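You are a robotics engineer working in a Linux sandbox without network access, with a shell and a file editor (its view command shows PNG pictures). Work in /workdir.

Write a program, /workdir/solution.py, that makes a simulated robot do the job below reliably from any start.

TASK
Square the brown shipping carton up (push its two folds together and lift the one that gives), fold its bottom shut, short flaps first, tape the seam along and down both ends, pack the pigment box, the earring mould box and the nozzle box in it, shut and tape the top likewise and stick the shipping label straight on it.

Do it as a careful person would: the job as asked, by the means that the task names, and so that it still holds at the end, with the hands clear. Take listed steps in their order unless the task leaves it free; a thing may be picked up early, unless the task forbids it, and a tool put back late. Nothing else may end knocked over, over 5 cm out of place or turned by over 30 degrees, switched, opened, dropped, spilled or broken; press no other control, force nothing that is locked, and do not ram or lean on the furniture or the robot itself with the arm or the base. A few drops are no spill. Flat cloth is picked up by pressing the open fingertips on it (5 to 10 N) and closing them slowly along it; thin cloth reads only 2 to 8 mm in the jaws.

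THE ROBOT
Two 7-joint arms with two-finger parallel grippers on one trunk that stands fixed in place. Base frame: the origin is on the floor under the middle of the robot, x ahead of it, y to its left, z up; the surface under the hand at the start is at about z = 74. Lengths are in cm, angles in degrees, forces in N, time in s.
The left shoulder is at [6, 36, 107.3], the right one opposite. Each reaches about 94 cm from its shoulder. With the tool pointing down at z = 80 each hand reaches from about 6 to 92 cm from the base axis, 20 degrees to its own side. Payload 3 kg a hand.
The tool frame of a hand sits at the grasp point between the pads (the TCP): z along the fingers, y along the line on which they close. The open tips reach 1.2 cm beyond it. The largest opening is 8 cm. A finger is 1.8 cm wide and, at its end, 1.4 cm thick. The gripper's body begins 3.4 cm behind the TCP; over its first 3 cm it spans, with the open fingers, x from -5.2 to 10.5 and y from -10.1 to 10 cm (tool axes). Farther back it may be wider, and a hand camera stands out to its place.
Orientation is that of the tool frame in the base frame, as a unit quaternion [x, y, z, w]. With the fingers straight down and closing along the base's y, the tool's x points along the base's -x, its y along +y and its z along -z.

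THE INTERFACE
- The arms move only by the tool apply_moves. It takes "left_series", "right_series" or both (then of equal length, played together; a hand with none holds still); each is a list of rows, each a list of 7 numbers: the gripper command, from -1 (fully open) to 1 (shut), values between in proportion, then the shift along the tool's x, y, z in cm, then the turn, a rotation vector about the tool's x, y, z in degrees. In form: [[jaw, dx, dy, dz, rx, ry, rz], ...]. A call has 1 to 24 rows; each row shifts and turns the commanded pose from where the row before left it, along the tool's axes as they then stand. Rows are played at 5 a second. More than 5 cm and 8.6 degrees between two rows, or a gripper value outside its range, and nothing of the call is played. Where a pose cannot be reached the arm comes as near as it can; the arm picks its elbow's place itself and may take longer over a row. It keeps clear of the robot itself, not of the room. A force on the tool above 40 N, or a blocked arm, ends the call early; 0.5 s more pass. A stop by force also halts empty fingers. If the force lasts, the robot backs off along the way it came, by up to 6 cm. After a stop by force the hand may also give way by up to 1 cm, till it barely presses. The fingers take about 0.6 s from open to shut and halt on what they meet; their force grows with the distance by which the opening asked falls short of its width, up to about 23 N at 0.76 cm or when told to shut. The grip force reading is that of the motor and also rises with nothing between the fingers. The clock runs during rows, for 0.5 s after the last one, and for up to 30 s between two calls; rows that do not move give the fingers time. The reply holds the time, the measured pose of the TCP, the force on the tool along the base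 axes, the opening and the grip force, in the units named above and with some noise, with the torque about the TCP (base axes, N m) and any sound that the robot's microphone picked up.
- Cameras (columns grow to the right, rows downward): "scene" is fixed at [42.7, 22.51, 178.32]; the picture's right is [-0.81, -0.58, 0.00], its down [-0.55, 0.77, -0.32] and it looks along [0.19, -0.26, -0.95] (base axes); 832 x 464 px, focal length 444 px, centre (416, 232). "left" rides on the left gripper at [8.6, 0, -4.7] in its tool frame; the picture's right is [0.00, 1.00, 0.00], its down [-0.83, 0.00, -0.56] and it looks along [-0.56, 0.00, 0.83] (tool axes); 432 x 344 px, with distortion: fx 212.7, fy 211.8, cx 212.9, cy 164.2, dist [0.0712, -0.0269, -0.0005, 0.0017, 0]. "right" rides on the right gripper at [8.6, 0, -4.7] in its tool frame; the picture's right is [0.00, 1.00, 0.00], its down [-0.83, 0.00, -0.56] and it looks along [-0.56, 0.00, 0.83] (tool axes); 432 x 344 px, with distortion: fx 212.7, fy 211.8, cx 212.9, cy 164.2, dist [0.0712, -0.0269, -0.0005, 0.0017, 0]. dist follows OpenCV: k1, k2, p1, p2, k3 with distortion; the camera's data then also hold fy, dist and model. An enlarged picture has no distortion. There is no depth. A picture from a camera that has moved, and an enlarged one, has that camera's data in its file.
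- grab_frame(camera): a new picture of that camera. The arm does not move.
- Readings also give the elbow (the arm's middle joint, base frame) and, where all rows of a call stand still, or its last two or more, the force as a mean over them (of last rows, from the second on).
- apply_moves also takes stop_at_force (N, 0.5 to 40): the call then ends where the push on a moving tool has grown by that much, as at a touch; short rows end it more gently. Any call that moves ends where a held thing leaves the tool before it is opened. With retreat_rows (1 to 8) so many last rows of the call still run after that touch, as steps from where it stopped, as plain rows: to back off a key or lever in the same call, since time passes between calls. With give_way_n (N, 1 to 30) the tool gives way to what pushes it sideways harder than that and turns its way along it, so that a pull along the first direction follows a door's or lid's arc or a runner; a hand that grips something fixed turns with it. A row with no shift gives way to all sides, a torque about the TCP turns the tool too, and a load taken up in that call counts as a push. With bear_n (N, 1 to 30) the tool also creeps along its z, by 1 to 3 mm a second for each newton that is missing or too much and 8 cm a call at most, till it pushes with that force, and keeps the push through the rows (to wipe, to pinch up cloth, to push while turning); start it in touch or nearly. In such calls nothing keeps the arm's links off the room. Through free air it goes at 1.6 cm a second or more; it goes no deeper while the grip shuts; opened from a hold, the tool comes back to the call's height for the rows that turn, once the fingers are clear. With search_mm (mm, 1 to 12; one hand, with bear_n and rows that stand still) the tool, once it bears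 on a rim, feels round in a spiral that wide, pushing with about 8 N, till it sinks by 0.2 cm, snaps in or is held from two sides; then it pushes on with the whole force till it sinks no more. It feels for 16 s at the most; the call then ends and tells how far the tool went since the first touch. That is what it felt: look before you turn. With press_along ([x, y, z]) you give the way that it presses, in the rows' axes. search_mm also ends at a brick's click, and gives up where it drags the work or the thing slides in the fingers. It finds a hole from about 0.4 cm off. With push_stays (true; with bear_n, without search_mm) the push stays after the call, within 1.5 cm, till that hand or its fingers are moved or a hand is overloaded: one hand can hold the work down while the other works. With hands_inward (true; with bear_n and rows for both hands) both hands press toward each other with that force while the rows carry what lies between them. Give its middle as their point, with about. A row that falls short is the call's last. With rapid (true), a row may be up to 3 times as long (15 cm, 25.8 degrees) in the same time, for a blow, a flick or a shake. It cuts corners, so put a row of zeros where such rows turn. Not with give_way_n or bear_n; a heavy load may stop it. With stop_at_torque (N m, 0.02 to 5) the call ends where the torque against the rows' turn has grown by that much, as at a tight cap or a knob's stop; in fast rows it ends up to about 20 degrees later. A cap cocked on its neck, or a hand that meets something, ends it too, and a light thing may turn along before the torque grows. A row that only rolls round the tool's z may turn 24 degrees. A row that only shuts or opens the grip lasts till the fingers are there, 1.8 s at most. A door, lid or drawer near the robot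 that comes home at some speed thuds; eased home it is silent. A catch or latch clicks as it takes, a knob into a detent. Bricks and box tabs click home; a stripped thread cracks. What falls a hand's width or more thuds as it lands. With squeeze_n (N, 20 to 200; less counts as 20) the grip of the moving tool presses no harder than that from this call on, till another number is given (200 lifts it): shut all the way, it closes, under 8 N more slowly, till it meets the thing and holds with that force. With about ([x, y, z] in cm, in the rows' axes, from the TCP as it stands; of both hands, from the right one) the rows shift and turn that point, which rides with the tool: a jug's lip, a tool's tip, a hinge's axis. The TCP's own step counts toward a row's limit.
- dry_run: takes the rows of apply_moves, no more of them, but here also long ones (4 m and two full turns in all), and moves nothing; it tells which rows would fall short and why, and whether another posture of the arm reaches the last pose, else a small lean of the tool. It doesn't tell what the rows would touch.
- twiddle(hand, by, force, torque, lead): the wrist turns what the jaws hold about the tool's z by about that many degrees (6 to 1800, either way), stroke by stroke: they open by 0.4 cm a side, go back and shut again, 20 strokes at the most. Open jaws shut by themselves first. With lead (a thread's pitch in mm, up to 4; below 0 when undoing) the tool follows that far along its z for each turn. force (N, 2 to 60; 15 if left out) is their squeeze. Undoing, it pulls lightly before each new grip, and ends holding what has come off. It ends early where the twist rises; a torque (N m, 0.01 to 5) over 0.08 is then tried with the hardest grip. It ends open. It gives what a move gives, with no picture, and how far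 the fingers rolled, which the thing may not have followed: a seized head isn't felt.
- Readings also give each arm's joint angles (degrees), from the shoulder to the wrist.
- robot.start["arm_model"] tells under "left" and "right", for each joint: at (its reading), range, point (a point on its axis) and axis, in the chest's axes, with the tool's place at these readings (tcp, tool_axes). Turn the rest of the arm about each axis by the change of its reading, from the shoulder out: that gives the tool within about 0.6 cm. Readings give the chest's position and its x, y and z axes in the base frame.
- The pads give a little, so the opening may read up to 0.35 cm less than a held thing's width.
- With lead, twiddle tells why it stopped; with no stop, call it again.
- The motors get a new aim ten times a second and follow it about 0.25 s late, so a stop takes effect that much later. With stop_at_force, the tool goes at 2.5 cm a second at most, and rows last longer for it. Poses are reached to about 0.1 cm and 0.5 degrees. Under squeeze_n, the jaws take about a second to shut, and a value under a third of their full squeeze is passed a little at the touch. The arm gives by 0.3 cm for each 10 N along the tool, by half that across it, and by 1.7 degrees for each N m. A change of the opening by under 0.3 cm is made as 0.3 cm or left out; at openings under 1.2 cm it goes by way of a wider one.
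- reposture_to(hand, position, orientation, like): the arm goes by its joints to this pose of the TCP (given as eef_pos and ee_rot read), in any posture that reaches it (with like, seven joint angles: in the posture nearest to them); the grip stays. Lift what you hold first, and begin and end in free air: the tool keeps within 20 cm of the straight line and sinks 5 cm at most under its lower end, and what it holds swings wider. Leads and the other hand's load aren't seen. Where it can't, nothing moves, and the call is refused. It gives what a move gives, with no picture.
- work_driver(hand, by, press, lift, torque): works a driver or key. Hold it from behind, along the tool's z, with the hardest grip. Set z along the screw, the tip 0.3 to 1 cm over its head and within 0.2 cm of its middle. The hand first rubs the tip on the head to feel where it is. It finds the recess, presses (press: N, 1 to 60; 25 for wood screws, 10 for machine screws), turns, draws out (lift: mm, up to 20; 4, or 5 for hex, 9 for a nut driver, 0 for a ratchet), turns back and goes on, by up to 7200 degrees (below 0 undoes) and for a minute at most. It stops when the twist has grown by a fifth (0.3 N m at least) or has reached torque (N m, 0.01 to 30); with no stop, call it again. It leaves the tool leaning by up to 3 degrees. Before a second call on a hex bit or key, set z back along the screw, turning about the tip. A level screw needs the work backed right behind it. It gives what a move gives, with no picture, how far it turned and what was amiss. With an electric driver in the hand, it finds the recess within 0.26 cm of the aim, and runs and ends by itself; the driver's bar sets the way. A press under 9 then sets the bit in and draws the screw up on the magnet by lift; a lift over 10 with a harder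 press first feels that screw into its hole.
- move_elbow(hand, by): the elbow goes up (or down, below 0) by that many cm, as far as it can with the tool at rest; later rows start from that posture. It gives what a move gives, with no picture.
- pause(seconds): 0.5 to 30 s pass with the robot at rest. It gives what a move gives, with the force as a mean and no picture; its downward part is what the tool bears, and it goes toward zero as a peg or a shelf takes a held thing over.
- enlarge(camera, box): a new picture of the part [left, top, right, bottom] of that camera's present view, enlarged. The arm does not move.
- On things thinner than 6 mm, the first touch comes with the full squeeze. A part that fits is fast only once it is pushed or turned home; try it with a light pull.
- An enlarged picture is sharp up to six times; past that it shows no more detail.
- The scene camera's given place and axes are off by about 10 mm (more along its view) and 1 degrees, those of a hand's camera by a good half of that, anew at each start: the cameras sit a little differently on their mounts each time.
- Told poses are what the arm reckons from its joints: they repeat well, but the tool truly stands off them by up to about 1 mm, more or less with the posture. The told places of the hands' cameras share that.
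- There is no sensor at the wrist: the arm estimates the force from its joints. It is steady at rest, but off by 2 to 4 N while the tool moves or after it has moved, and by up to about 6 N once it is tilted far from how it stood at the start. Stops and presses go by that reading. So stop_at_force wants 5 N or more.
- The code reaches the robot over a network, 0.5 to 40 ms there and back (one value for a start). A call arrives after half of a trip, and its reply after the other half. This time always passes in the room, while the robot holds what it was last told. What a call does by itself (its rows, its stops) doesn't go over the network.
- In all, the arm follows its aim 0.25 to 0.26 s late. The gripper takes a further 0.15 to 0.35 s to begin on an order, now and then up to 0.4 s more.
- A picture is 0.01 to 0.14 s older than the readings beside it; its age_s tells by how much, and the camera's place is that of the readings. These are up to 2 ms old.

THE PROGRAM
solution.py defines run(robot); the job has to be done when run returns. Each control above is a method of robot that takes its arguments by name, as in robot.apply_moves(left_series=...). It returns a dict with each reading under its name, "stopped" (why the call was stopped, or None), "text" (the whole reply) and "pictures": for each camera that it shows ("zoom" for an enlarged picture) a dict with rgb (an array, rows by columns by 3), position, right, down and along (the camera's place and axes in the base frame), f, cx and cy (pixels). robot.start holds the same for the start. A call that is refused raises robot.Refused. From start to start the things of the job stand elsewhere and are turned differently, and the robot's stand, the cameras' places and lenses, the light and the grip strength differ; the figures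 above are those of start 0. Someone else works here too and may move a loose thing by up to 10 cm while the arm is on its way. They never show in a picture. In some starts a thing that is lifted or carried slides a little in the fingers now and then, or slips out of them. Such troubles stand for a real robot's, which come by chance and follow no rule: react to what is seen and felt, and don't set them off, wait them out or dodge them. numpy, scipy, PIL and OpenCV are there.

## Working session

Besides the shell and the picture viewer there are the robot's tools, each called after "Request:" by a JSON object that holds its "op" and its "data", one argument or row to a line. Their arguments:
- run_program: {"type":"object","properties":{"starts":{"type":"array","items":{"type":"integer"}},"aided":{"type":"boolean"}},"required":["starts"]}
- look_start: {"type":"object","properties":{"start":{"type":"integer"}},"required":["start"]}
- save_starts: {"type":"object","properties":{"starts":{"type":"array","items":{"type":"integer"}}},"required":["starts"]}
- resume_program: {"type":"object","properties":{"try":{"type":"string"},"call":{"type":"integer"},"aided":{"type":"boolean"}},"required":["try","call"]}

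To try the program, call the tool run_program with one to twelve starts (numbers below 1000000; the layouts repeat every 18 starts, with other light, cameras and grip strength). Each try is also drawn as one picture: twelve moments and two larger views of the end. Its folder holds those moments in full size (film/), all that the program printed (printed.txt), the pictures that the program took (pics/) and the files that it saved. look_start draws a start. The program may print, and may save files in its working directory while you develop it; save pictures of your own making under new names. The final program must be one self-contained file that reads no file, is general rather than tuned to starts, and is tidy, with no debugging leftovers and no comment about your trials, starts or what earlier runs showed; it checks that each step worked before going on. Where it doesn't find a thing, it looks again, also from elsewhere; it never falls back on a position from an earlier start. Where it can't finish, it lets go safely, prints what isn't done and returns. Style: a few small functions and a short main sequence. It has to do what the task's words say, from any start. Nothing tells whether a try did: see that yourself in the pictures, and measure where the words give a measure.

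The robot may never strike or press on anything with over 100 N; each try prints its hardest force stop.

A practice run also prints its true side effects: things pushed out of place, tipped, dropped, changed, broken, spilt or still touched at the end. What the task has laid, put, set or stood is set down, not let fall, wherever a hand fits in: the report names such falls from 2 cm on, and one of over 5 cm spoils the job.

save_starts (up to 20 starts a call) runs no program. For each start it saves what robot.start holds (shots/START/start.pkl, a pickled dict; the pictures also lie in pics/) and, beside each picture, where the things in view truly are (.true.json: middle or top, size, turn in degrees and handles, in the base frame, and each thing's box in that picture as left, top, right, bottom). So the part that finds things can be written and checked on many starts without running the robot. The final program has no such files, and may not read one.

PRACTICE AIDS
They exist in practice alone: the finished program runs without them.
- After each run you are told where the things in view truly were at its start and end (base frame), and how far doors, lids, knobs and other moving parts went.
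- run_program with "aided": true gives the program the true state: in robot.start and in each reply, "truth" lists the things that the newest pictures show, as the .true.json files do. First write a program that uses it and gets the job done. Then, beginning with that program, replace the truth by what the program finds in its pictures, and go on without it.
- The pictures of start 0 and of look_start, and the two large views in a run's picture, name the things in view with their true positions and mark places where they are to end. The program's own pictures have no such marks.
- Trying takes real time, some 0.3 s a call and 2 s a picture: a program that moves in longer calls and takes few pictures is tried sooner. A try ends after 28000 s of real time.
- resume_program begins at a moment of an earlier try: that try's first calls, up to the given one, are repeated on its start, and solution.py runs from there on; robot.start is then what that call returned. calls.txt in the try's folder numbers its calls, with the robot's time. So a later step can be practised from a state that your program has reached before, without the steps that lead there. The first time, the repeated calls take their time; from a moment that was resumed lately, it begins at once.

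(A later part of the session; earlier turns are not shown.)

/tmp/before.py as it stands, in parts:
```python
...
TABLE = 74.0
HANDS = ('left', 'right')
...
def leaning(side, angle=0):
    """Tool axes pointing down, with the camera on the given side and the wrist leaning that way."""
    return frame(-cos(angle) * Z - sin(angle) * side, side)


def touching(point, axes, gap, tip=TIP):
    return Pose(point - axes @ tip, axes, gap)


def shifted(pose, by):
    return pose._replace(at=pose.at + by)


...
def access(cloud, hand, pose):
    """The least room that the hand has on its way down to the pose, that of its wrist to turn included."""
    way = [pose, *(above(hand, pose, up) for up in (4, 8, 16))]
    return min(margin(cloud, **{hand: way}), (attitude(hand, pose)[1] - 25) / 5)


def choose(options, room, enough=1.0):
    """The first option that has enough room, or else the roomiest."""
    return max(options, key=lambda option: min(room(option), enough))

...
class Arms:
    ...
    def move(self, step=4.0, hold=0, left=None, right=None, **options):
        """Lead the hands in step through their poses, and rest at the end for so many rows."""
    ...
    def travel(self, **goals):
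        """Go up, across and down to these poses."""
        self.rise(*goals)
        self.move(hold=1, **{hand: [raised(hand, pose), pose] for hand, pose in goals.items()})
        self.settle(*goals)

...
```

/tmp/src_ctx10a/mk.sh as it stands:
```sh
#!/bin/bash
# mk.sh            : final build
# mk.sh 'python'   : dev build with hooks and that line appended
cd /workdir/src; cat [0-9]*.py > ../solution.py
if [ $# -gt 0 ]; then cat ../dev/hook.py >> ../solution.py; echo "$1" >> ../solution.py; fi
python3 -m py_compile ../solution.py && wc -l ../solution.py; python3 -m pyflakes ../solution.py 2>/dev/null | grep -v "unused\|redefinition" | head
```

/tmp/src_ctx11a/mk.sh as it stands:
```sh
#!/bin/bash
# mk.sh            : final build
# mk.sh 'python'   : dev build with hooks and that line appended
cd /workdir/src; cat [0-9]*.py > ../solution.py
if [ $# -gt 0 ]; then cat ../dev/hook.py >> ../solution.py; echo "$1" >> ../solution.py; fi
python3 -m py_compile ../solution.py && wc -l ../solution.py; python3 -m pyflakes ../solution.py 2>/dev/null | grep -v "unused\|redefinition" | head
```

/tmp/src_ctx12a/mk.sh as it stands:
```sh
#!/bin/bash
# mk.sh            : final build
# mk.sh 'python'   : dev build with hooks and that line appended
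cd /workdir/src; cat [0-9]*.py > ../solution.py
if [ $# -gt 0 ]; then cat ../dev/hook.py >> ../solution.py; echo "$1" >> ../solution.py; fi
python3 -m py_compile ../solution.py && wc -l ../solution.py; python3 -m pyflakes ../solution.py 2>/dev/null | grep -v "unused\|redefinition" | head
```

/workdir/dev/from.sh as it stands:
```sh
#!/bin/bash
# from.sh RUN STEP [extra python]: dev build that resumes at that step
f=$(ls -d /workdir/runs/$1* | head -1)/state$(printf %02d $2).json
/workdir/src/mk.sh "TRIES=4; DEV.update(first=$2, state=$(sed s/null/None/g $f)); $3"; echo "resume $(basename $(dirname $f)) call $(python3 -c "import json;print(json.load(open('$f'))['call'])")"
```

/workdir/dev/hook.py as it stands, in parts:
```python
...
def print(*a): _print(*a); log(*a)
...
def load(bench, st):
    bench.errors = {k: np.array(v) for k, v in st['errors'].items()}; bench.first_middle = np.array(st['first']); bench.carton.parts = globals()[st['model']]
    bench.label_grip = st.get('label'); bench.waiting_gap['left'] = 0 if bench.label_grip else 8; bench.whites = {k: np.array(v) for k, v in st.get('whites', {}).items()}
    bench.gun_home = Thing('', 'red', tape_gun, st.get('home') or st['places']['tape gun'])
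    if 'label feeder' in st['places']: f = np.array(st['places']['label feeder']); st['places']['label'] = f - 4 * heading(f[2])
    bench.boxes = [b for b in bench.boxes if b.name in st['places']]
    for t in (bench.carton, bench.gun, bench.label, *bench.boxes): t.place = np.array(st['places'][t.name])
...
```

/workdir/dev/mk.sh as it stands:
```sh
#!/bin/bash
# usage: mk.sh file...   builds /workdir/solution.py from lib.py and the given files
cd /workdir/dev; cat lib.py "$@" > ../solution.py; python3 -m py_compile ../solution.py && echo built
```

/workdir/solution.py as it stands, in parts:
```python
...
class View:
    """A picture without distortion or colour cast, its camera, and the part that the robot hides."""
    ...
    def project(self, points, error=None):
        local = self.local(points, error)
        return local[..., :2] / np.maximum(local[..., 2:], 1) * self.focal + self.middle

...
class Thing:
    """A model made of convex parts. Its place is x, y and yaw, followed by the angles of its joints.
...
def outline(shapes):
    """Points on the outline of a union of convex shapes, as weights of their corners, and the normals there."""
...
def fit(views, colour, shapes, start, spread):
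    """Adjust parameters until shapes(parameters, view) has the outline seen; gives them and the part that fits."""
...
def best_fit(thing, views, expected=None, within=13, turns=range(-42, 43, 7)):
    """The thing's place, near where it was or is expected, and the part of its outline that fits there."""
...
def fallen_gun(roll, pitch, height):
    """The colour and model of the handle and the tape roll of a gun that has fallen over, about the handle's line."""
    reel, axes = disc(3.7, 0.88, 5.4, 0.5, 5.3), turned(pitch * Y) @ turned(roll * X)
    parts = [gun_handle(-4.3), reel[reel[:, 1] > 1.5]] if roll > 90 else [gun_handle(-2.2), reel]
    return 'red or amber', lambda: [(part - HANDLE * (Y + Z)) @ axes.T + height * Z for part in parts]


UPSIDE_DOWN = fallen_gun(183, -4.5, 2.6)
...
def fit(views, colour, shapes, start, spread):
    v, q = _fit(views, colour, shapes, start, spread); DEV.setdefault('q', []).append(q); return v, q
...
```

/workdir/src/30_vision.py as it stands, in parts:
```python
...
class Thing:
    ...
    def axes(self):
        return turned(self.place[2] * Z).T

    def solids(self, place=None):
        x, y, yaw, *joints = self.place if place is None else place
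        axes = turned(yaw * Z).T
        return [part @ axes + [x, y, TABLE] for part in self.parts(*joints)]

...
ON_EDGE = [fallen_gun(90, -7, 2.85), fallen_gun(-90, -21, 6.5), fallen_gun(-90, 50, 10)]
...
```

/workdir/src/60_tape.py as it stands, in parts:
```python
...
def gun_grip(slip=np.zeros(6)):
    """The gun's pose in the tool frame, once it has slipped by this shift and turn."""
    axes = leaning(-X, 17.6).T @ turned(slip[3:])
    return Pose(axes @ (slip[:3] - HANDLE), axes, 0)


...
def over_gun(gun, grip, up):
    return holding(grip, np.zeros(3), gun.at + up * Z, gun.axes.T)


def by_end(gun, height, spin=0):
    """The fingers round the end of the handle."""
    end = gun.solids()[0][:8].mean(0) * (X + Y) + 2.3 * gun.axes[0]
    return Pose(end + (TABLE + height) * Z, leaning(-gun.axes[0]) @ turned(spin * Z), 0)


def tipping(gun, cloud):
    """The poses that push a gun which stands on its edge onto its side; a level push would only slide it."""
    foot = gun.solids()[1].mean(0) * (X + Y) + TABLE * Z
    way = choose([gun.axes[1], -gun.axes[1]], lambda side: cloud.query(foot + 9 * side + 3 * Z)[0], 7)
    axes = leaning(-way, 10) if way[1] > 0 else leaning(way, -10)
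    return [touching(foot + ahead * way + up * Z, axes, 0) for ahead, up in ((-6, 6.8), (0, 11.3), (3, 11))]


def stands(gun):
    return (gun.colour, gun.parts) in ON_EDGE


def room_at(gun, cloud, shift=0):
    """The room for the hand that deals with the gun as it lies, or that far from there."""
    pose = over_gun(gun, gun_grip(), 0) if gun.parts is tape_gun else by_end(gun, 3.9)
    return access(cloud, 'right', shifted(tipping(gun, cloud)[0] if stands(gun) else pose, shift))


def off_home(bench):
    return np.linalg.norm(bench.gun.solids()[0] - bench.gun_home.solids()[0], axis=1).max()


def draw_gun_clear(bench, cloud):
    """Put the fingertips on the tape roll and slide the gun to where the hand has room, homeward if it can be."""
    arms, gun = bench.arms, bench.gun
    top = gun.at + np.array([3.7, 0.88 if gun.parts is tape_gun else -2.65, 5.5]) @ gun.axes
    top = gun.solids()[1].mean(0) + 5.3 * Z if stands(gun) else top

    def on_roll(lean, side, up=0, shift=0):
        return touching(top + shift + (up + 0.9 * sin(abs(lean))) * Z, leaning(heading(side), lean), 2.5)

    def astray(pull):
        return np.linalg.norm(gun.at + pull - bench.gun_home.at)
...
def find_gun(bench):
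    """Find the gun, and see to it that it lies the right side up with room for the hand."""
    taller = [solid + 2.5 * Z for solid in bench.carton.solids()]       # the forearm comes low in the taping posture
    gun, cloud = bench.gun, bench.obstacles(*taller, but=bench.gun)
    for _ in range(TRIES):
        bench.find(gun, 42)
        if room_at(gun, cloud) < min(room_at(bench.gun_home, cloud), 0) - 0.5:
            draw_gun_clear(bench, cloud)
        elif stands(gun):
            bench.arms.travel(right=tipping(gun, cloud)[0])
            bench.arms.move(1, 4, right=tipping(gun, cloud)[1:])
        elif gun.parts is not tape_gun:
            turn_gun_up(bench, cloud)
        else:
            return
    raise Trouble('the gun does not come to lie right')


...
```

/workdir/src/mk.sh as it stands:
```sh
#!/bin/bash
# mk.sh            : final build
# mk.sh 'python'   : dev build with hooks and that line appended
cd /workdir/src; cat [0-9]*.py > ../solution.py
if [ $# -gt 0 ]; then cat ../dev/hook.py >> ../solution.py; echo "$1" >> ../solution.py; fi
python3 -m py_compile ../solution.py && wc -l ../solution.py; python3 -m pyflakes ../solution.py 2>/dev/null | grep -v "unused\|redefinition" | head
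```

Request:
{"op": "resume_program", "data": {
  "try": "133_start401",
  "call": 225,
  "aided": true
}}

```text
start 401: the program ran to its end; ended at 518 s after 80 calls; force stops 0; side effects: none; picture: runs/139_start401/film.png
truly, at the start (base frame, cm): brown shipping carton middle [61.3, -16.0, 74.2], turned -76.0 degrees; pigment box middle [81.1, -18.5, 75.7], turned 82.0 degrees; brown shipping carton inside top [57.0, -17.0, 81.3], turned -76.0 degrees; earring mould box middle [82.5, -31.9, 75.5], turned -84.0 degrees; nozzle box middle [86.0, -8.7, 75.4], turned -24.0 degrees; shipping label middle [68.2, 28.3, 81.5], turned -77.0 degrees; brown shipping carton back bottom flap middle [56.2, -31.6, 75.1], turned to 0.0 degrees (shut 90.0, open 0.0); brown shipping carton back wall middle [64.6, -29.6, 75.1], turned to 178.0 degrees (shut 90.0, open 0.0); brown shipping carton back top flap middle [73.0, -27.6, 75.1], turned to 0.0 degrees (shut 90.0, open 0.0); brown shipping carton front bottom flap middle [52.9, -18.0, 74.2], turned to 0.0 degrees (shut 90.0, open 0.0); brown shipping carton left bottom flap middle [52.6, -15.0, 74.8], turned to 0.0 degrees (shut 90.0, open 0.0); brown shipping carton left wall middle [60.6, -13.1, 74.8], turned to 2.0 degrees (shut 90.0, open 0.0); brown shipping carton front top flap middle [69.7, -14.0, 74.2], turned to 0.0 degrees (shut 90.0, open 0.0); brown shipping carton left top flap middle [68.6, -11.1, 74.8], turned to 0.0 degrees (shut 90.0, open 0.0)
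truly, at the end (base frame, cm): brown shipping carton middle [57.9, -9.4, 86.1], turned -163.0 degrees; pigment box middle [81.1, -18.5, 75.7], turned 82.0 degrees; brown shipping carton inside top [60.0, -16.3, 90.6], turned -163.0 degrees; earring mould box middle [82.5, -31.9, 75.5], turned -84.0 degrees; nozzle box middle [86.0, -8.7, 75.4], turned -24.0 degrees; shipping label middle [68.2, 28.3, 81.5], turned -77.0 degrees; brown shipping carton right wall middle [50.2, -19.3, 86.1], turned to 88.7 degrees (shut 90.0, open 0.0); brown shipping carton right bottom flap middle [53.6, -18.3, 90.8], turned to 90.0 degrees (shut 90.0, open 0.0)
truly, parts that move: brown shipping carton back bottom flap turns from 90 (shut) to 0 (open) degrees: 0 at the start, 0 to 90.3 on the way, 90.3 at the end; brown shipping carton back wall turns from 90 (shut) to 0 (open) degrees: 178 at the start, 91.3 to 178 on the way, 91.3 at the end; brown shipping carton back top flap turns from 90 (shut) to 0 (open) degrees: 0 at the start, 0 to 1.4 on the way, 1.4 at the end; brown shipping carton front bottom flap turns from 90 (shut) to 0 (open) degrees: 0 at the start, 0 to 90.3 on the way, 90.3 at the end; brown shipping carton left bottom flap turns from 90 (shut) to 0 (open) degrees: 0 at the start, 0 to 90 on the way, 90 at the end; brown shipping carton left wall turns from 90 (shut) to 0 (open) degrees: 2 at the start, 2 to 88.7 on the way, 88.7 at the end; brown shipping carton front top flap turns from 90 (shut) to 0 (open) degrees: 0 at the start, 0 to 1 on the way, 1 at the end; brown shipping carton left top flap turns from 90 (shut) to 0 (open) degrees: 0 at the start, 0 to 0 on the way, 0 at the end
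Trying to put the tape gun aside: a hand could not get where it had to
Trying to put the tape gun aside: a hand could not get where it had to
Trying to put the tape gun aside: a hand could not get where it had to
Trying to put the tape gun aside: a hand could not get where it had to
FINISHED 305
```

```bash
cd /workdir && cut -c1-260 runs/139_start401/log.txt | head -24;  sed -n '1,22p' runs/139_start401/joints.txt | cut -d'|' -f1,2 | sed 's/ [-0-9 ]* |/ |/'; grep -v "rise\|travel\|repost" runs/139_start401/joints.txt | cut -d' ' -f1,2 | tr '\n' ' '
```

```text
== 9 put the tape gun aside call 225 t 366
  L1 tape gu q0.68 [74 11 -6] err  
  L2 tape gu q0.66 [74 11 -6] err [ 0.46 10.37  8.8 ] 
  L3 tape gu q0.65 [74 11 -6] err [ 0.46 10.37  8.8 ] 
  L4 tape gu q0.63 [ 73   1 -16] err [ 0.15 -0.08 -0.94] 
  L5 tape gu q0.82 [75  7  6] err [ 0.42  0.04 -0.11] 
   . 249 find_gun:1126  right hand out of reach, approached as far as the arm can: row 3 (row 3: the arm is stretched; short by 1.0 cm and 0.0 degrees)
Trying to put the tape gun aside: a hand could not get where it had to
  L6 carton q0.89 [ 60 -16  16  89  90  84  82  89] err [-0.07  0.02 -0.53] 
  L7 tape gu q0.79 [75  7  6] err [0.44 0.08 0.15] 
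   . 266 find_gun:1126  right hand out of reach, approached as far as the arm can: row 3 (row 3: the arm is stretched; short by 1.0 cm and 0.0 degrees)
Trying to put the tape gun aside: a hand could not get where it had to
  L8 carton q0.87 [ 60 -16  16  89  91  84  80  89] err [-0.06  0.01 -0.59] 
  L9 tape gu q0.79 [75  7  6] err [0.44 0.08 0.13] 
   . 283 find_gun:1126  right hand out of reach, approached as far as the arm can: row 2 (row 2: the arm is stretched; short by 0.9 cm and 0.0 degrees)
   . 284 find_gun:1126  right hand out of reach, approached as far as the arm can: row 1 (row 1: the arm is stretched; short by 1.0 cm and 0.0 degrees)
Trying to put the tape gun aside: a hand could not get where it had to
  L10 carton q0.88 [ 60 -16  16  89  91  83  80  89] err [-0.05  0.02 -0.61] 
  L11 tape gu q0.84 [75  7  6] err [0.43 0.08 0.18] 
   . 301 find_gun:1126  right hand out of reach, approached as far as the arm can: row 3 (row 3: the arm is stretched; short by 1.0 cm and 0.0 degrees)
Trying to put the tape gun aside: a hand could not get where it had to
FINISHED 305
226 travel:286 | -18 -47 -12 157 -9 69 -23 
227 reposture:292 | -18 -47 -12 157 -9 69 -23 
228 reposture:292 | -31 -45 0 157 0 68 -31 
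230 travel:286 | 13 47 24 60 -20 76 -47 
232 rise:281 | 14 44 25 55 -18 84 -49 
233 travel:286 | -31 -45 0 157 0 68 -31 
234 reposture:292 | -31 -46 0 157 0 68 -31 
235 travel:286 | -31 -46 0 157 0 68 -31 
237 rise:281 | -31 -46 0 157 0 68 -31 
238 travel:286 | -31 -46 0 157 0 68 -31 
239 reposture:292 | -31 -46 0 157 0 68 -31 
240 travel:286 | 6 43 31 77 -39 51 48 
241 draw_gun_clear:1092 | 9 51 25 78 -43 41 53 
242 draw_gun_clear:1093 | 19 62 24 56 -40 51 50 
243 rise:281 | 17 49 29 54 -36 66 45 
244 travel:286 | -30 -46 -1 158 0 68 -31 
245 reposture:292 | -30 -46 -1 157 0 68 -31 
247 travel:286 | 18 75 19 37 -9 65 -69 
248 travel:286 | 18 75 19 37 -9 65 -69 
249 find_gun:1126 | 20 78 18 29 -9 70 -68 
250 back_off:1502 | 19 73 19 35 -9 69 -68 
251 rise:281 | 13 45 22 55 -6 76 -65 
241 draw_gun_clear:1092 242 draw_gun_clear:1093 249 find_gun:1126 250 back_off:1502 266 find_gun:1126 267 back_off:1502 283 find_gun:1126 284 find_gun:1126 285 back_off:1502 301 find_gun:1126 302 back_off:1502 
```

```bash
cd /workdir && python3 - <<'E'
import sys; sys.path.insert(0,'dev'); from ed import sub
s=open('src/60_tape.py').read()
a=s.index('def tipping'); b=s.index('def off_home')
sub('60', s[a:b], '''def stands(gun):
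    return (gun.colour, gun.parts) in ON_EDGE


def tipping(gun, cloud, shift=0):
    """The room, the hand and its poses to push a standing gun onto its side; a level push would only slide it."""
    foot, options = gun.solids()[1].mean(0) * (X + Y) + TABLE * Z + shift, []
    way = choose([gun.axes[1], -gun.axes[1]], lambda side: cloud.query(foot + 9 * side + 3 * Z)[0], 7)
    for lean, hand, side in itertools.product((25, 10), HANDS, (1, -1)):
        path = [touching(foot + ahead * way + up * Z, leaning(-side * way, side * lean), 0)
                for ahead, up in ((-6, 6.8), (0, 11.3), (3, 11))]
        options.append((min(access(cloud, hand, pose) for pose in path[::2]), hand, path))
    return choose(options, lambda option: option[0])


def room_at(gun, cloud, shift=0):
    """The room for the hand that deals with the gun as it lies, or that far from there."""
    if stands(gun):
        return tipping(gun, cloud, shift)[0]
    pose = over_gun(gun, gun_grip(), 0) if gun.parts is tape_gun else by_end(gun, 3.9)
    return access(cloud, 'right', shifted(pose, shift))


''')
sub('60', '''            bench.arms.travel(right=tipping(gun, cloud)[0])
            bench.arms.move(1, 4, right=tipping(gun, cloud)[1:])
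''', '''            _, hand, path = tipping(gun, cloud)
            bench.arms.travel(**{hand: path[0]})
            bench.arms.move(1, 4, **{hand: path[1:]})
''')
E
dev/from.sh 133_start401 9 "DEV['stop']=10"; awk 'length>120' src/*.py
```

```text
1666 ../solution.py
resume 133_start401 call 225
```

Request:
{"op": "resume_program", "data": {
  "try": "133_start401",
  "call": 225,
  "aided": true
}}

```text
start 401: the program ran to its end; ended at 788 s after 176 calls; force stops 0; side effects: none; picture: runs/140_start401/film.png
truly, at the start (base frame, cm): brown shipping carton middle [61.3, -16.0, 74.2], turned -76.0 degrees; pigment box middle [81.1, -18.5, 75.7], turned 82.0 degrees; brown shipping carton inside top [57.0, -17.0, 81.3], turned -76.0 degrees; earring mould box middle [82.5, -31.9, 75.5], turned -84.0 degrees; nozzle box middle [86.0, -8.7, 75.4], turned -24.0 degrees; shipping label middle [68.2, 28.3, 81.5], turned -77.0 degrees; brown shipping carton back bottom flap middle [56.2, -31.6, 75.1], turned to 0.0 degrees (shut 90.0, open 0.0); brown shipping carton back wall middle [64.6, -29.6, 75.1], turned to 178.0 degrees (shut 90.0, open 0.0); brown shipping carton back top flap middle [73.0, -27.6, 75.1], turned to 0.0 degrees (shut 90.0, open 0.0); brown shipping carton front bottom flap middle [52.9, -18.0, 74.2], turned to 0.0 degrees (shut 90.0, open 0.0); brown shipping carton left bottom flap middle [52.6, -15.0, 74.8], turned to 0.0 degrees (shut 90.0, open 0.0); brown shipping carton left wall middle [60.6, -13.1, 74.8], turned to 2.0 degrees (shut 90.0, open 0.0); brown shipping carton front top flap middle [69.7, -14.0, 74.2], turned to 0.0 degrees (shut 90.0, open 0.0); brown shipping carton left top flap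 middle [68.6, -11.1, 74.8], turned to 0.0 degrees (shut 90.0, open 0.0)
truly, at the end (base frame, cm): brown shipping carton middle [57.9, -9.4, 86.1], turned -163.0 degrees; pigment box middle [81.1, -18.5, 75.7], turned 82.0 degrees; brown shipping carton inside top [60.0, -16.3, 90.6], turned -163.0 degrees; earring mould box middle [82.5, -31.9, 75.5], turned -84.0 degrees; nozzle box middle [86.0, -8.7, 75.4], turned -24.0 degrees; shipping label middle [68.2, 28.3, 81.5], turned -77.0 degrees; brown shipping carton right wall middle [50.2, -19.3, 86.1], turned to 88.7 degrees (shut 90.0, open 0.0); brown shipping carton right bottom flap middle [53.6, -18.3, 90.8], turned to 90.0 degrees (shut 90.0, open 0.0)
truly, parts that move: brown shipping carton back bottom flap turns from 90 (shut) to 0 (open) degrees: 0 at the start, 0 to 90.3 on the way, 90.3 at the end; brown shipping carton back wall turns from 90 (shut) to 0 (open) degrees: 178 at the start, 91.3 to 178 on the way, 91.3 at the end; brown shipping carton back top flap turns from 90 (shut) to 0 (open) degrees: 0 at the start, 0 to 1.4 on the way, 1.4 at the end; brown shipping carton front bottom flap turns from 90 (shut) to 0 (open) degrees: 0 at the start, 0 to 90.3 on the way, 90.3 at the end; brown shipping carton left bottom flap turns from 90 (shut) to 0 (open) degrees: 0 at the start, 0 to 90 on the way, 90 at the end; brown shipping carton left wall turns from 90 (shut) to 0 (open) degrees: 2 at the start, 2 to 88.7 on the way, 88.7 at the end; brown shipping carton front top flap turns from 90 (shut) to 0 (open) degrees: 0 at the start, 0 to 1 on the way, 1 at the end; brown shipping carton left top flap turns from 90 (shut) to 0 (open) degrees: 0 at the start, 0 to 0 on the way, 0 at the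 end
Trying to put the tape gun aside: the gun does not come to lie right
Trying to put the tape gun aside: the gun does not come to lie right
Trying to put the tape gun aside: the gun does not come to lie right
Trying to put the tape gun aside: the gun does not come to lie right
FINISHED 401
```

```bash
cd /workdir && cut -c1-160 runs/140_start401/log.txt | head -40;  grep -v "rise\|travel\|repost" runs/140_start401/joints.txt | head -12
```

```text
== 9 put the tape gun aside call 225 t 366
  L1 tape gu q0.68 [74 11 -6] err  
  L2 tape gu q0.63 [74 11 -6] err [ 0.46 10.37  8.8 ] 
  L3 tape gu q0.64 [74 11 -6] err [ 0.46 10.37  8.8 ] 
  L4 tape gu q0.64 [ 73   1 -16] err [ 0.16 -0.08 -0.93] 
  L5 tape gu q0.88 [74  9 14] err [ 0.42  0.08 -1.08] 
  L6 tape gu q0.72 [74  9 14] err [-0.48  4.78 15.92] 
  L7 tape gu q0.88 [75  4 -3] err [ 0.09  0.07 -0.78] 
  L8 tape gu q0.90 [74 11 18] err [ 0.37  0.12 -0.72] 
Trying to put the tape gun aside: the gun does not come to lie right
  L9 carton q0.88 [ 60 -16  17  89  84  83  86  89] err [-0.06  0.03 -0.45] 
  L10 tape gu q0.79 [76  6  3] err [0.48 0.09 0.38] 
  L11 tape gu q0.88 [74 10 13] err [ 0.42  0.11 -0.44] 
  L12 tape gu q0.71 [74 10 13] err [-0.38  4.51 14.56] 
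  L13 tape gu q0.88 [74  5 -3] err [ 0.1   0.15 -1.1 ] 
  L14 tape gu q0.88 [74  9  9] err [ 0.42  0.1  -0.45] 
Trying to put the tape gun aside: the gun does not come to lie right
  L15 carton q0.87 [ 60 -16  17  88  83  83  85  89] err [-0.06  0.06 -0.29] 
  L16 tape gu q0.86 [73 13 22] err [ 0.4   0.1  -0.89] 
  L17 tape gu q0.81 [75  8  6] err [ 0.49  0.04 -0.73] 
  L18 tape gu q0.89 [73 12 17] err [ 0.38  0.07 -0.43] 
  L19 tape gu q0.78 [74  7  2] err [0.41 0.18 0.21] 
Trying to put the tape gun aside: the gun does not come to lie right
  L20 carton q0.87 [ 60 -16  17  89  83  83  82  89] err [-0.05  0.03 -0.47] 
  L21 tape gu q0.89 [73 11 14] err [ 0.38  0.04 -0.54] 
  L22 tape gu q0.76 [74  6 -2] err [ 0.4  -0.1  -1.21] 
  L23 tape gu q0.86 [74 10 11] err [ 0.43  0.02 -0.17] 
  L24 tape gu q0.72 [74  5 -6] err [ 0.39 -0.18 -0.9 ] 
Trying to put the tape gun aside: the gun does not come to lie right
FINISHED 401
241 draw_gun_clear:1097 -18 -53 1 161 1 72 -18 | 8 50 23 80 -35 35 33 |
242 draw_gun_clear:1098 -18 -53 1 161 1 72 -18 | 23 68 21 46 -32 49 31 |
243 draw_gun_clear:1098 -18 -53 1 161 1 72 -18 | 23 67 22 47 -32 50 30 |
249 find_gun:1132 12 53 11 70 -1 51 -56 | -31 -46 0 157 0 68 -31 |
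261 draw_gun_clear:1097 -18 -54 1 161 1 72 -18 | 23 52 9 75 -51 29 -111 |
262 draw_gun_clear:1098 -18 -54 1 161 1 72 -18 | 29 59 11 62 -49 38 -113 |
269 find_gun:1132 11 52 11 72 -1 50 -53 | -31 -46 0 157 0 68 -31 |
270 back_off:1508 10 50 11 73 -1 51 -53 | -30 -46 0 155 0 71 -31 |
286 draw_gun_clear:1097 -16 -54 0 161 0 72 -16 | 24 56 10 68 -50 32 -113 |
287 draw_gun_clear:1098 -16 -54 0 161 0 72 -16 | 28 56 11 67 -50 35 -110 |
294 find_gun:1132 13 51 9 73 1 50 -59 | -30 -46 0 157 0 68 -31 |
306 draw_gun_clear:1097 -18 -54 1 161 1 72 -18 | 21 55 18 73 -77 45 -81 |
```

```bash
cd /workdir && python3 - <<'E'
import sys; sys.path.insert(0,'dev'); from ed import sub
sub('60', '''    """The room, the hand and its poses to push a standing gun onto its side; a level push would only slide it."""
''','''    """The room, the hand and its poses to push a standing gun onto its plate; a level push would only slide it."""
''')
sub('60', '''    way = choose([gun.axes[1], -gun.axes[1]], lambda side: cloud.query(foot + 9 * side + 3 * Z)[0], 7)
''', '''    way = gun.axes[1] if gun.parts is ON_EDGE[0][1] else -gun.axes[1]
    beyond = cloud.query(foot + 9 * way + 3 * Z)[0] - 5.5
''')
sub('60', "options.append((min(access(cloud, hand, pose) for pose in path[::2]), hand, path))", "options.append((min(beyond, *(access(cloud, hand, pose) for pose in path[::2])), hand, path))")
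E
dev/from.sh 133_start401 9 "DEV['stop']=10"; awk 'length>120' src/*.py; for r in 098_start1 099_start1 100_start17 108_start17; do echo $r; grep -m2 tip_gun runs/$r/joints.txt; grep "tape gu\|==" runs/$r/log.txt | head -8 | cut -c1-100; head -2 runs/$r/calls.txt; done
```

```text
1667 ../solution.py
resume 133_start401 call 225
098_start1
81 tip_gun_over:1009 -30 -46 0 157 0 68 -31 | 26 28 26 120 -21 35 -112 |
89 tip_gun_over:1009 -30 -46 0 157 0 68 -31 | 37 24 14 123 -11 33 -103 |
  L1 tape gu q1.00 [44 12 -4] err  
  L2 tape gu q0.96 [44 12 -4] err [-0.1   0.17 -0.36] 
  L3 tape gu q0.98 [42 16  8] err [ 0.16 -0.03 -0.33] 
  L4 tape gu q1.00 [42 16  8] err [ 0.14 -0.   -0.16] 
  L5 tape gu q0.99 [42 16  8] err [-0.12  0.09 -0.15] 
  L6 tape gu q0.98 [44 12 -5] err [ 0.17  0.05 -0.55] 
  L7 tape gu q1.00 [44 12 -5] err [ 0.16  0.05 -0.56] 
  L8 tape gu q0.95 [44 12 -5] err [-0.12  0.16 -0.53] 
1 0.9 s apply_moves
2 4.7 s apply_moves
099_start1
103 tip_gun_over:1010 -30 -45 0 157 0 68 -31 | 38 32 16 107 -13 43 -115 |
  L1 tape gu q1.00 [44 12 -4] err  
  L2 tape gu q0.99 [44 12 -4] err [-0.11  0.19 -0.24] 
  L3 tape gu q0.72 [39 12 -4] err [-1.88  0.07 -0.23] 
  L5 tape gu q0.73 [39 12 -3] err [-0.48  0.05 -0.49] 
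  L7 tape gu q0.72 [39 12 -3] err [-0.41  0.05 -0.15] 
  L9 tape gu q0.72 [39 12 -3] err [-0.41  0.04 -0.67] 
  L10 tape gu q0.67 [40 25  6] err [0.88 2.4  2.36] 
  L11 tape gu q0.77 [39 24  4] err [ 0.26  1.87 -0.07] 
1 0.9 s apply_moves
2 4.7 s apply_moves
100_start17
51 tip_gun_over:1011 -31 -46 0 157 0 68 -31 | 36 77 23 31 -3 54 -49 |
  L1 tape gu q1.00 [59 26 -5] err  
  L2 tape gu q0.93 [59 26 -4] err [-0.07 -0.04  0.66] 
  L3 tape gu q0.71 [62 25  0] err [-4.69 -0.29  2.92] 
  L4 tape gu q1.00 [61 34 15] err [-0.1   0.19  0.26] 
  L5 tape gu q0.94 [61 34 16] err [0.08 0.01 0.55] 
  L7 tape gu q1.00 [61 34 15] err [-0.1   0.19  0.26] 
  L8 tape gu q0.94 [61 34 15] err [ 0.09 -0.04  0.47] 
  L9 tape gu q1.00 [59 26 -4] err [-0.04  0.16 -0.1 ] 
1 3.4 s apply_moves
2 4.6 s reposture_to
108_start17
51 tip_gun_over:1042 -31 -46 0 157 0 68 -31 | 35 70 20 46 -5 45 -37 |
  L1 tape gu q1.00 [59 26 -5] err  
  L2 tape gu q0.97 [59 26 -4] err [-0.08 -0.02  0.63] 
  L3 tape gu q0.67 [ 61  25 -10] err [-5.11  0.87 -0.23] 
  L4 tape gu q0.98 [62 34  4] err [-0.14  0.25  0.13] 
  L5 tape gu q0.81 [62 33  4] err [0.   0.02 0.04] 
  L7 tape gu q0.98 [62 34  4] err [-0.14  0.26  0.15] 
  L8 tape gu q0.82 [62 33  4] err [0.02 0.04 0.04] 
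  L10 tape gu q0.97 [62 34  4] err [-0.14  0.26  0.15] 
1 3.4 s apply_moves
2 4.6 s reposture_to
```

Request:
{"op": "resume_program", "data": {
  "try": "133_start401",
  "call": 225,
  "aided": true
}}

```text
start 401: the program ran to its end; ended at 495 s after 53 calls; force stops 0; side effects: none; picture: runs/141_start401/film.png
truly, at the start (base frame, cm): brown shipping carton middle [61.3, -16.0, 74.2], turned -76.0 degrees; pigment box middle [81.1, -18.5, 75.7], turned 82.0 degrees; brown shipping carton inside top [57.0, -17.0, 81.3], turned -76.0 degrees; earring mould box middle [82.5, -31.9, 75.5], turned -84.0 degrees; nozzle box middle [86.0, -8.7, 75.4], turned -24.0 degrees; shipping label middle [68.2, 28.3, 81.5], turned -77.0 degrees; brown shipping carton back bottom flap middle [56.2, -31.6, 75.1], turned to 0.0 degrees (shut 90.0, open 0.0); brown shipping carton back wall middle [64.6, -29.6, 75.1], turned to 178.0 degrees (shut 90.0, open 0.0); brown shipping carton back top flap middle [73.0, -27.6, 75.1], turned to 0.0 degrees (shut 90.0, open 0.0); brown shipping carton front bottom flap middle [52.9, -18.0, 74.2], turned to 0.0 degrees (shut 90.0, open 0.0); brown shipping carton left bottom flap middle [52.6, -15.0, 74.8], turned to 0.0 degrees (shut 90.0, open 0.0); brown shipping carton left wall middle [60.6, -13.1, 74.8], turned to 2.0 degrees (shut 90.0, open 0.0); brown shipping carton front top flap middle [69.7, -14.0, 74.2], turned to 0.0 degrees (shut 90.0, open 0.0); brown shipping carton left top flap middle [68.6, -11.1, 74.8], turned to 0.0 degrees (shut 90.0, open 0.0)
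truly, at the end (base frame, cm): brown shipping carton middle [57.9, -9.4, 86.1], turned -163.0 degrees; pigment box middle [81.1, -18.5, 75.7], turned 82.0 degrees; brown shipping carton inside top [60.0, -16.3, 90.6], turned -163.0 degrees; earring mould box middle [82.5, -31.9, 75.5], turned -84.0 degrees; nozzle box middle [86.0, -8.7, 75.4], turned -24.0 degrees; shipping label middle [68.2, 28.4, 81.5], turned -77.0 degrees; brown shipping carton right wall middle [50.2, -19.3, 86.1], turned to 88.7 degrees (shut 90.0, open 0.0); brown shipping carton right bottom flap middle [53.6, -18.3, 90.8], turned to 90.0 degrees (shut 90.0, open 0.0)
truly, parts that move: brown shipping carton back bottom flap turns from 90 (shut) to 0 (open) degrees: 0 at the start, 0 to 90.3 on the way, 90.3 at the end; brown shipping carton back wall turns from 90 (shut) to 0 (open) degrees: 178 at the start, 91.3 to 178 on the way, 91.3 at the end; brown shipping carton back top flap turns from 90 (shut) to 0 (open) degrees: 0 at the start, 0 to 1.4 on the way, 1.4 at the end; brown shipping carton front bottom flap turns from 90 (shut) to 0 (open) degrees: 0 at the start, 0 to 90.3 on the way, 90.3 at the end; brown shipping carton left bottom flap turns from 90 (shut) to 0 (open) degrees: 0 at the start, 0 to 90 on the way, 90 at the end; brown shipping carton left wall turns from 90 (shut) to 0 (open) degrees: 2 at the start, 2 to 88.7 on the way, 88.7 at the end; brown shipping carton front top flap turns from 90 (shut) to 0 (open) degrees: 0 at the start, 0 to 1 on the way, 1 at the end; brown shipping carton left top flap turns from 90 (shut) to 0 (open) degrees: 0 at the start, 0 to 0 on the way, 0 at the end
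FINISHED 278
```

```bash
cd /workdir && cut -c1-160 runs/141_start401/log.txt | head -40;  grep -v "rise\|travel\|repost" runs/141_start401/joints.txt | cut -d' ' -f1,2 | tr '\n' ' '; python3 -c "
import cv2,numpy as np,glob
a=[cv2.imread('runs/%s.jpg'%f)[72:272,116:316] for f in ('108_start17/L003','100_start17/L003','099_start1/L009','099_start1/L010','141_start401/L005','141_start401/L006')]
cv2.imwrite('/tmp/a.png',cv2.resize(np.hstack(a),None,fx=1.2,fy=1.2))"
```

```text
== 9 put the tape gun aside call 225 t 366
  L1 tape gu q0.68 [74 11 -6] err  
  L2 tape gu q0.65 [74 11 -6] err [ 0.46 10.37  8.8 ] 
  L3 tape gu q0.62 [74 11 -6] err [ 0.46 10.37  8.8 ] 
  L4 tape gu q0.63 [ 73   1 -16] err [ 0.13 -0.08 -0.93] 
  L5 tape gu q0.91 [74  9 14] err [ 0.35  0.09 -0.18] 
  L6 tape gu q0.89 [70  8 14] err [0.32 0.16 0.24] 
  L7 tape gu q1.00 [68 14 23] err [0.16 0.15 0.28] 
  L8 tape gu q1.00 [68 14 23] err [0.17 0.15 0.28] 
  L9 tape gu q0.96 [67 14 24] err [0.01 0.06 0.66] 
  L10 tape gu q1.00 [74 11 -7] err [0.21 0.09 0.21] 
FINISHED 278
241 draw_gun_clear:1098 242 draw_gun_clear:1099 243 draw_gun_clear:1099 250 draw_gun_clear:1098 251 draw_gun_clear:1099 258 find_gun:1133 267 take_gun:1149 268 take_gun:1150 269 grip:277 270 lay_gun_down:1157 271 lay_gun_down:1159 272 lay_gun_down:1160 273 lay_gun_down:1161 274 grip:277 
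```

View /tmp/a.png

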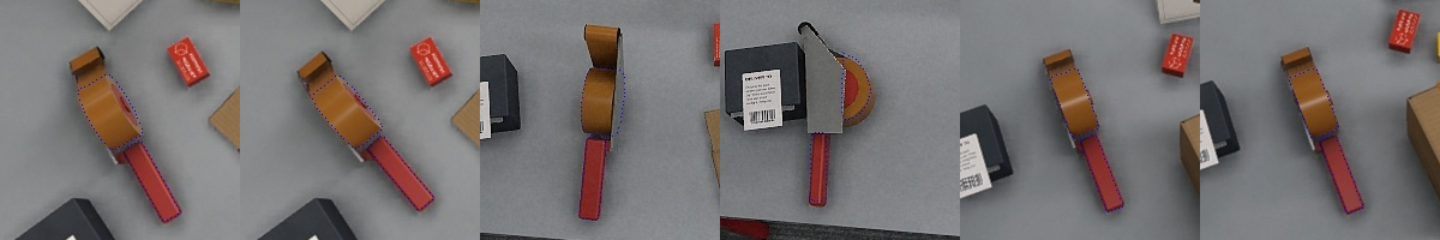

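```bash
cd /workdir && dev/from.sh 133_start407 9 "DEV['stop']=10"
```

```text
1667 ../solution.py
resume 133_start407 call 329
```

Request:
{"op": "resume_program", "data": {
  "try": "133_start407",
  "call": 329,
  "aided": true
}}

```text
start 407: the program ran to its end; ended at 736 s after 78 calls; force stops 0; side effects: po gun on the floor; picture: runs/142_start407/film.png
truly, at the start (base frame, cm): brown shipping carton middle [57.2, -11.0, 74.2], turned -97.0 degrees; pigment box middle [76.7, -22.2, 75.7], turned -69.0 degrees; brown shipping carton inside top [52.7, -10.5, 81.3], turned -97.0 degrees; earring mould box middle [76.1, -34.2, 75.5], turned -130.0 degrees; nozzle box middle [79.0, -3.1, 75.4], turned -31.0 degrees; shipping label middle [67.0, 37.0, 81.5], turned -117.0 degrees; brown shipping carton back bottom flap middle [46.8, -23.8, 75.1], turned to 0.0 degrees (shut 90.0, open 0.0); brown shipping carton back wall middle [55.4, -24.9, 75.1], turned to 178.0 degrees (shut 90.0, open 0.0); red tape gun middle [61.5, 15.8, 76.9], turned 8.0 degrees; brown shipping carton back top flap middle [63.9, -26.0, 75.1], turned to 0.0 degrees (shut 90.0, open 0.0); brown shipping carton front bottom flap middle [48.6, -9.9, 74.2], turned to 0.0 degrees (shut 90.0, open 0.0); brown shipping carton left bottom flap middle [49.4, -7.0, 74.8], turned to 0.0 degrees (shut 90.0, open 0.0); brown shipping carton left wall middle [57.5, -8.1, 74.8], turned to 2.0 degrees (shut 90.0, open 0.0); brown shipping carton front top flap middle [65.7, -12.1, 74.2], turned to 0.0 degrees (shut 90.0, open 0.0); label feeder middle [70.2, 35.4, 77.7], turned -117.0 degrees; brown shipping carton left top flap middle [65.7, -9.1, 74.8], turned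 to 0.0 degrees (shut 90.0, open 0.0)
truly, at the end (base frame, cm): brown shipping carton middle [53.4, -21.0, 86.1], turned 153.0 degrees; pigment box middle [76.7, -22.2, 75.7], turned -69.0 degrees; brown shipping carton inside top [50.2, -27.4, 90.6], turned 153.0 degrees; earring mould box middle [76.1, -34.2, 75.5], turned -130.0 degrees; nozzle box middle [79.0, -3.1, 75.4], turned -31.0 degrees; shipping label middle [67.0, 37.0, 81.5], turned -117.0 degrees; brown shipping carton back bottom flap middle [48.1, -31.4, 93.6], turned to 48.8 degrees (shut 90.0, open 0.0); brown shipping carton back wall middle [46.9, -33.8, 86.1], turned to 90.2 degrees (shut 90.0, open 0.0); brown shipping carton right bottom flap middle [44.2, -24.4, 91.0], turned to 86.7 degrees (shut 90.0, open 0.0); brown shipping carton left bottom flap middle [56.0, -30.4, 91.0], turned to 86.8 degrees (shut 90.0, open 0.0); brown shipping carton front bottom flap middle [52.2, -23.4, 93.5], turned to 49.9 degrees (shut 90.0, open 0.0); brown shipping carton right wall middle [41.1, -22.8, 86.1], turned to 89.8 degrees (shut 90.0, open 0.0); brown shipping carton back top flap middle [46.9, -33.7, 77.5], turned to 0.6 degrees (shut 90.0, open 0.0); brown shipping carton right top flap middle [41.1, -22.7, 77.9], turned to 0.0 degrees (shut 90.0, open 0.0)
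truly, parts that move: brown shipping carton back bottom flap turns from 90 (shut) to 0 (open) degrees: 0 at the start, 0 to 90.3 on the way, 48.8 at the end; brown shipping carton back wall turns from 90 (shut) to 0 (open) degrees: 178 at the start, 90.1 to 178 on the way, 90.2 at the end; brown shipping carton back top flap turns from 90 (shut) to 0 (open) degrees: 0 at the start, 0 to 0.6 on the way, 0.6 at the end; brown shipping carton front bottom flap turns from 90 (shut) to 0 (open) degrees: 0 at the start, 0 to 90.3 on the way, 49.9 at the end; brown shipping carton left bottom flap turns from 90 (shut) to 0 (open) degrees: 0 at the start, 0 to 90 on the way, 86.8 at the end; brown shipping carton left wall turns from 90 (shut) to 0 (open) degrees: 2 at the start, 2 to 89.8 on the way, 89.8 at the end; brown shipping carton front top flap turns from 90 (shut) to 0 (open) degrees: 0 at the start, 0 to 4.9 on the way, 1.5 at the end; brown shipping carton left top flap turns from 90 (shut) to 0 (open) degrees: 0 at the start, 0 to 0 on the way, -0 at the end
Trying to put the tape gun aside: the tape gun is not to be seen
Trying to put the tape gun aside: the tape gun is not to be seen
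Trying to put the tape gun aside: the tape gun is not to be seen
Trying to put the tape gun aside: the tape gun is not to be seen
FINISHED 407
```

```bash
cd /workdir && cut -c1-200 runs/142_start407/log.txt | head -50;  grep -v "rise\|travel\|repost" runs/142_start407/joints.txt | cut -d' ' -f1,2 | tr '\n' ' '
```

```text
== 9 put the tape gun aside call 329 t 533
  L1 tape gu q0.30 [61 16  9] err  
  L2 tape gu q0.39 [61 16  9] err  
  L3 tape gu q0.32 [61 16  9] err  
  L4 tape gu q0.29 [61 16  9] err  
  L5 tape gu q0.39 [61 16  9] err  
  L6 tape gu q0.30 [61 16  9] err  
Trying to put the tape gun aside: the tape gun is not to be seen
  L7 carton q0.89 [ 50 -27 -28  91  49  88  50  89] err [-0.12  0.01 -0.81] BBF=49 FBF=50 LBF=87 RBF=87
  L8 tape gu q0.30 [61 16  9] err  
  L9 tape gu q0.28 [61 16  9] err  
  L10 tape gu q0.32 [61 16  9] err  
  L11 tape gu q0.29 [61 16  9] err  
  L12 tape gu q0.28 [61 16  9] err  
  L13 tape gu q0.30 [61 16  9] err  
Trying to put the tape gun aside: the tape gun is not to be seen
  L14 carton q0.90 [ 50 -27 -27  90  50  89  50  89] err [-0.09 -0.03 -0.3 ] BBF=49 FBF=50 LBF=87 RBF=87
  L15 tape gu q0.30 [61 16  9] err  
  L16 tape gu q0.29 [61 16  9] err  
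  L17 tape gu q0.32 [61 16  9] err  
  L18 tape gu q0.28 [61 16  9] err  
  L19 tape gu q0.29 [61 16  9] err  
  L20 tape gu q0.30 [61 16  9] err  
Trying to put the tape gun aside: the tape gun is not to be seen
  L21 carton q0.88 [ 50 -27 -27  90  50  90  50  89] err [-0.08 -0.04 -0.2 ] BBF=49 FBF=50 LBF=87 RBF=87
  L22 tape gu q0.30 [61 16  9] err  
  L23 tape gu q0.47 [61 16  9] err  
  L24 tape gu q0.32 [61 16  9] err  
  L25 tape gu q0.29 [61 16  9] err  
  L26 tape gu q0.47 [61 16  9] err  
  L27 tape gu q0.30 [61 16  9] err  
Trying to put the tape gun aside: the tape gun is not to be seen
FINISHED 407
344 back_off:1509 365 back_off:1509 386 back_off:1509 407 back_off:1509 
```

```bash
cd /workdir && ls dev | tr '\n' ' '; ls runs/133_start407/pics | grep png | awk -F_ '$1>330 && $1<470' | tr '\n' ' '; python3 -c "
import json;print(json.load(open('runs/133_start407/pics/000_right.json')))"; grep -l "pics/" dev/*.py
```

```text
W.pkl a1.py arms2.py c1.py cal.py e1.py e10.py e11.py e12.py e13.py e14.py e15.py e16.py e17.py e18.py e19.py e2.py e20.py e21.py e22.py e23.py e24.py e25.py e3.py e4.py e5.py e6.py e7.py e8.py e9.py ed.py ex.py f1.py fake.py fl.py from.sh g1.py ghost.py gs.py gunlib.py gv.py gv2.py hook.py ikstudy.py kin.py l1.py lab.py lay2.py layouts.py lays.py lib.py log.txt mk.sh mont.py off.py p1.py peek.py picks.py plan.py q1.py q2.py r1.py r2.py s1.py s2.py s3.py st2.py st3.py st4.py st5.py step.py steps.py sum.py sv.py t1.py take_exp.py take_exp2.py tc.py tc2.py tc3.py tc4.py tf.py tg.py tg2.py tk.py tl.py tl2.py tl3.py tl4.py tl5.py tl6.py tl7.py tl8.py took.py tp.py tq.py tr.py tv.py tv2.py tv3.py tv4.py tw.py tw2.py tw3.py tw4.py v1.py vt.py wall.py wally.py x1.py x2.py xrun.sh y1.py y2.py y3.py y4.py y5.py y6.py z1.py 359_left.png 360_right.png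 361_scene.png 365_scene.png 367_right.png 372_left.png 381_left.png 382_right.png 383_scene.png 387_scene.png 389_right.png 407_left.png 408_right.png 409_scene.png 413_scene.png 415_right.png 420_left.png 429_left.png 430_right.png 431_scene.png 435_scene.png 437_right.png 442_left.png 451_left.png 452_right.png 453_scene.png 457_scene.png 459_right.png 464_left.png {'position': [38.74, -25.26, 103.73], 'right': [-0.0004, 1.0, -0.0016], 'down': [0.8277, 0.0013, 0.5611], 'along': [0.5611, -0.0011, -0.8277], 'f': 212.7, 'cx': 212.9, 'cy': 164.2, 'fy': 211.8, 'dist': [0.0712, -0.0269, -0.0005, 0.0017, 0], 'model': 'radial', 'age_s': 0.043}
dev/cal.py
dev/layouts.py
dev/mont.py
dev/plan.py
dev/sv.py
dev/tc.py
dev/tc2.py
dev/tc3.py
dev/tl8.py
dev/vt.py
dev/wall.py
```

```bash
cd /workdir && src/mk.sh >/dev/null && cat > dev/u1.py <<'E'
import sys, json; sys.path.insert(0,'.')
from solution import *
from PIL import Image
np.set_printoptions(precision=2,suppress=True,linewidth=200)
D='runs/133_start407/'; st=json.load(open(D+'state09.json'))
def view(n):
    p=json.load(open(D+'pics/'+n+'.json')); p['rgb']=np.array(Image.open(D+'pics/'+n+'.png').convert('RGB')); c=n.split('_')[1]
    return View(p,np.array(st['errors'][c]),np.array(st['whites'][c]),[np.zeros((1,3)),np.zeros(1)])
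ims=[]
for n in '365_scene 367_right 387_scene 389_right 413_scene 415_right 435_scene 437_right 457_scene 459_right'.split():
    v=view(n); g=Thing('',*UPSIDE_DOWN,[55,10,115]); p,q=best_fit(g,[v])
    def shapes(x,view): return [view.project(s) for s in Thing('',*fallen_gun(*x[3:]),x[:3]).solids()]
    x,q2=fit([v],g.colour,shapes,[*p,183,-4.5,2.6],[2,2,5,10,5,.5]); print(n,p,'%.2f'%q,x,'%.2f'%q2)
    im=np.clip(v.rgb*150,0,255).astype(np.uint8); d=[v.project(s) for s in g.solids(p)]; w,_=outline(d); c=np.clip(np.vstack(d).mean(0),[90,90],np.array(im.shape[1::-1])-90).astype(int)
    t=np.nan_to_num(v.tints[g.colour]); 
    row=[]
    for a in (im,np.uint8(np.dstack([t*200]*3))):
        a=cv2.resize(a[c[1]-90:c[1]+90,c[0]-90:c[0]+90],None,fx=2,fy=2)
        for pt in w@np.vstack(d): cv2.circle(a,tuple(np.int32((pt-c+90.5)*2)),1,(0,0,255),-1)
        row.append(a)
    ims.append(np.vstack(row))
cv2.imwrite('/tmp/a.png',np.hstack(ims[4:8])[...,::-1])
E
python3 dev/u1.py
```

```text
365_scene [ 54.07  10.07 119.74] 0.60 [ 54.09  10.21 119.7  176.99  -3.67   2.6 ] 0.64
367_right [ 53.71  10.08 118.68] 0.73 [ 53.76  10.   118.98 179.33  -4.93   2.56] 0.75
387_scene [ 52.98   8.91 118.2 ] 0.66 [ 53.     9.07 117.58 176.03  -3.12   2.6 ] 0.64
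389_right [ 52.61   8.99 116.53] 0.73 [ 52.65   8.92 116.4  182.49  -5.52   2.63] 0.76
413_scene [ 55.71  11.39 114.37] 0.64 [ 55.75  11.58 113.98 174.52  -3.37   2.59] 0.67
415_right [ 55.65  11.65 115.29] 0.47 [ 55.59  11.44 115.28 175.97  -3.79   2.37] 0.53
435_scene [ 54.32  10.3  111.94] 0.53 [ 54.4   10.49 112.23 174.53  -3.64   2.59] 0.63
437_right [ 54.08  10.58 110.89] 0.46 [ 54.32  10.4  112.01 173.04  -3.61   2.13] 0.67
457_scene [ 53.4    9.44 110.26] 0.63 [ 53.41   9.58 109.69 176.49  -3.5    2.6 ] 0.64
459_right [ 53.12   9.54 108.91] 0.49 [ 53.31   9.5  109.65 174.73  -3.99   2.1 ] 0.67
```

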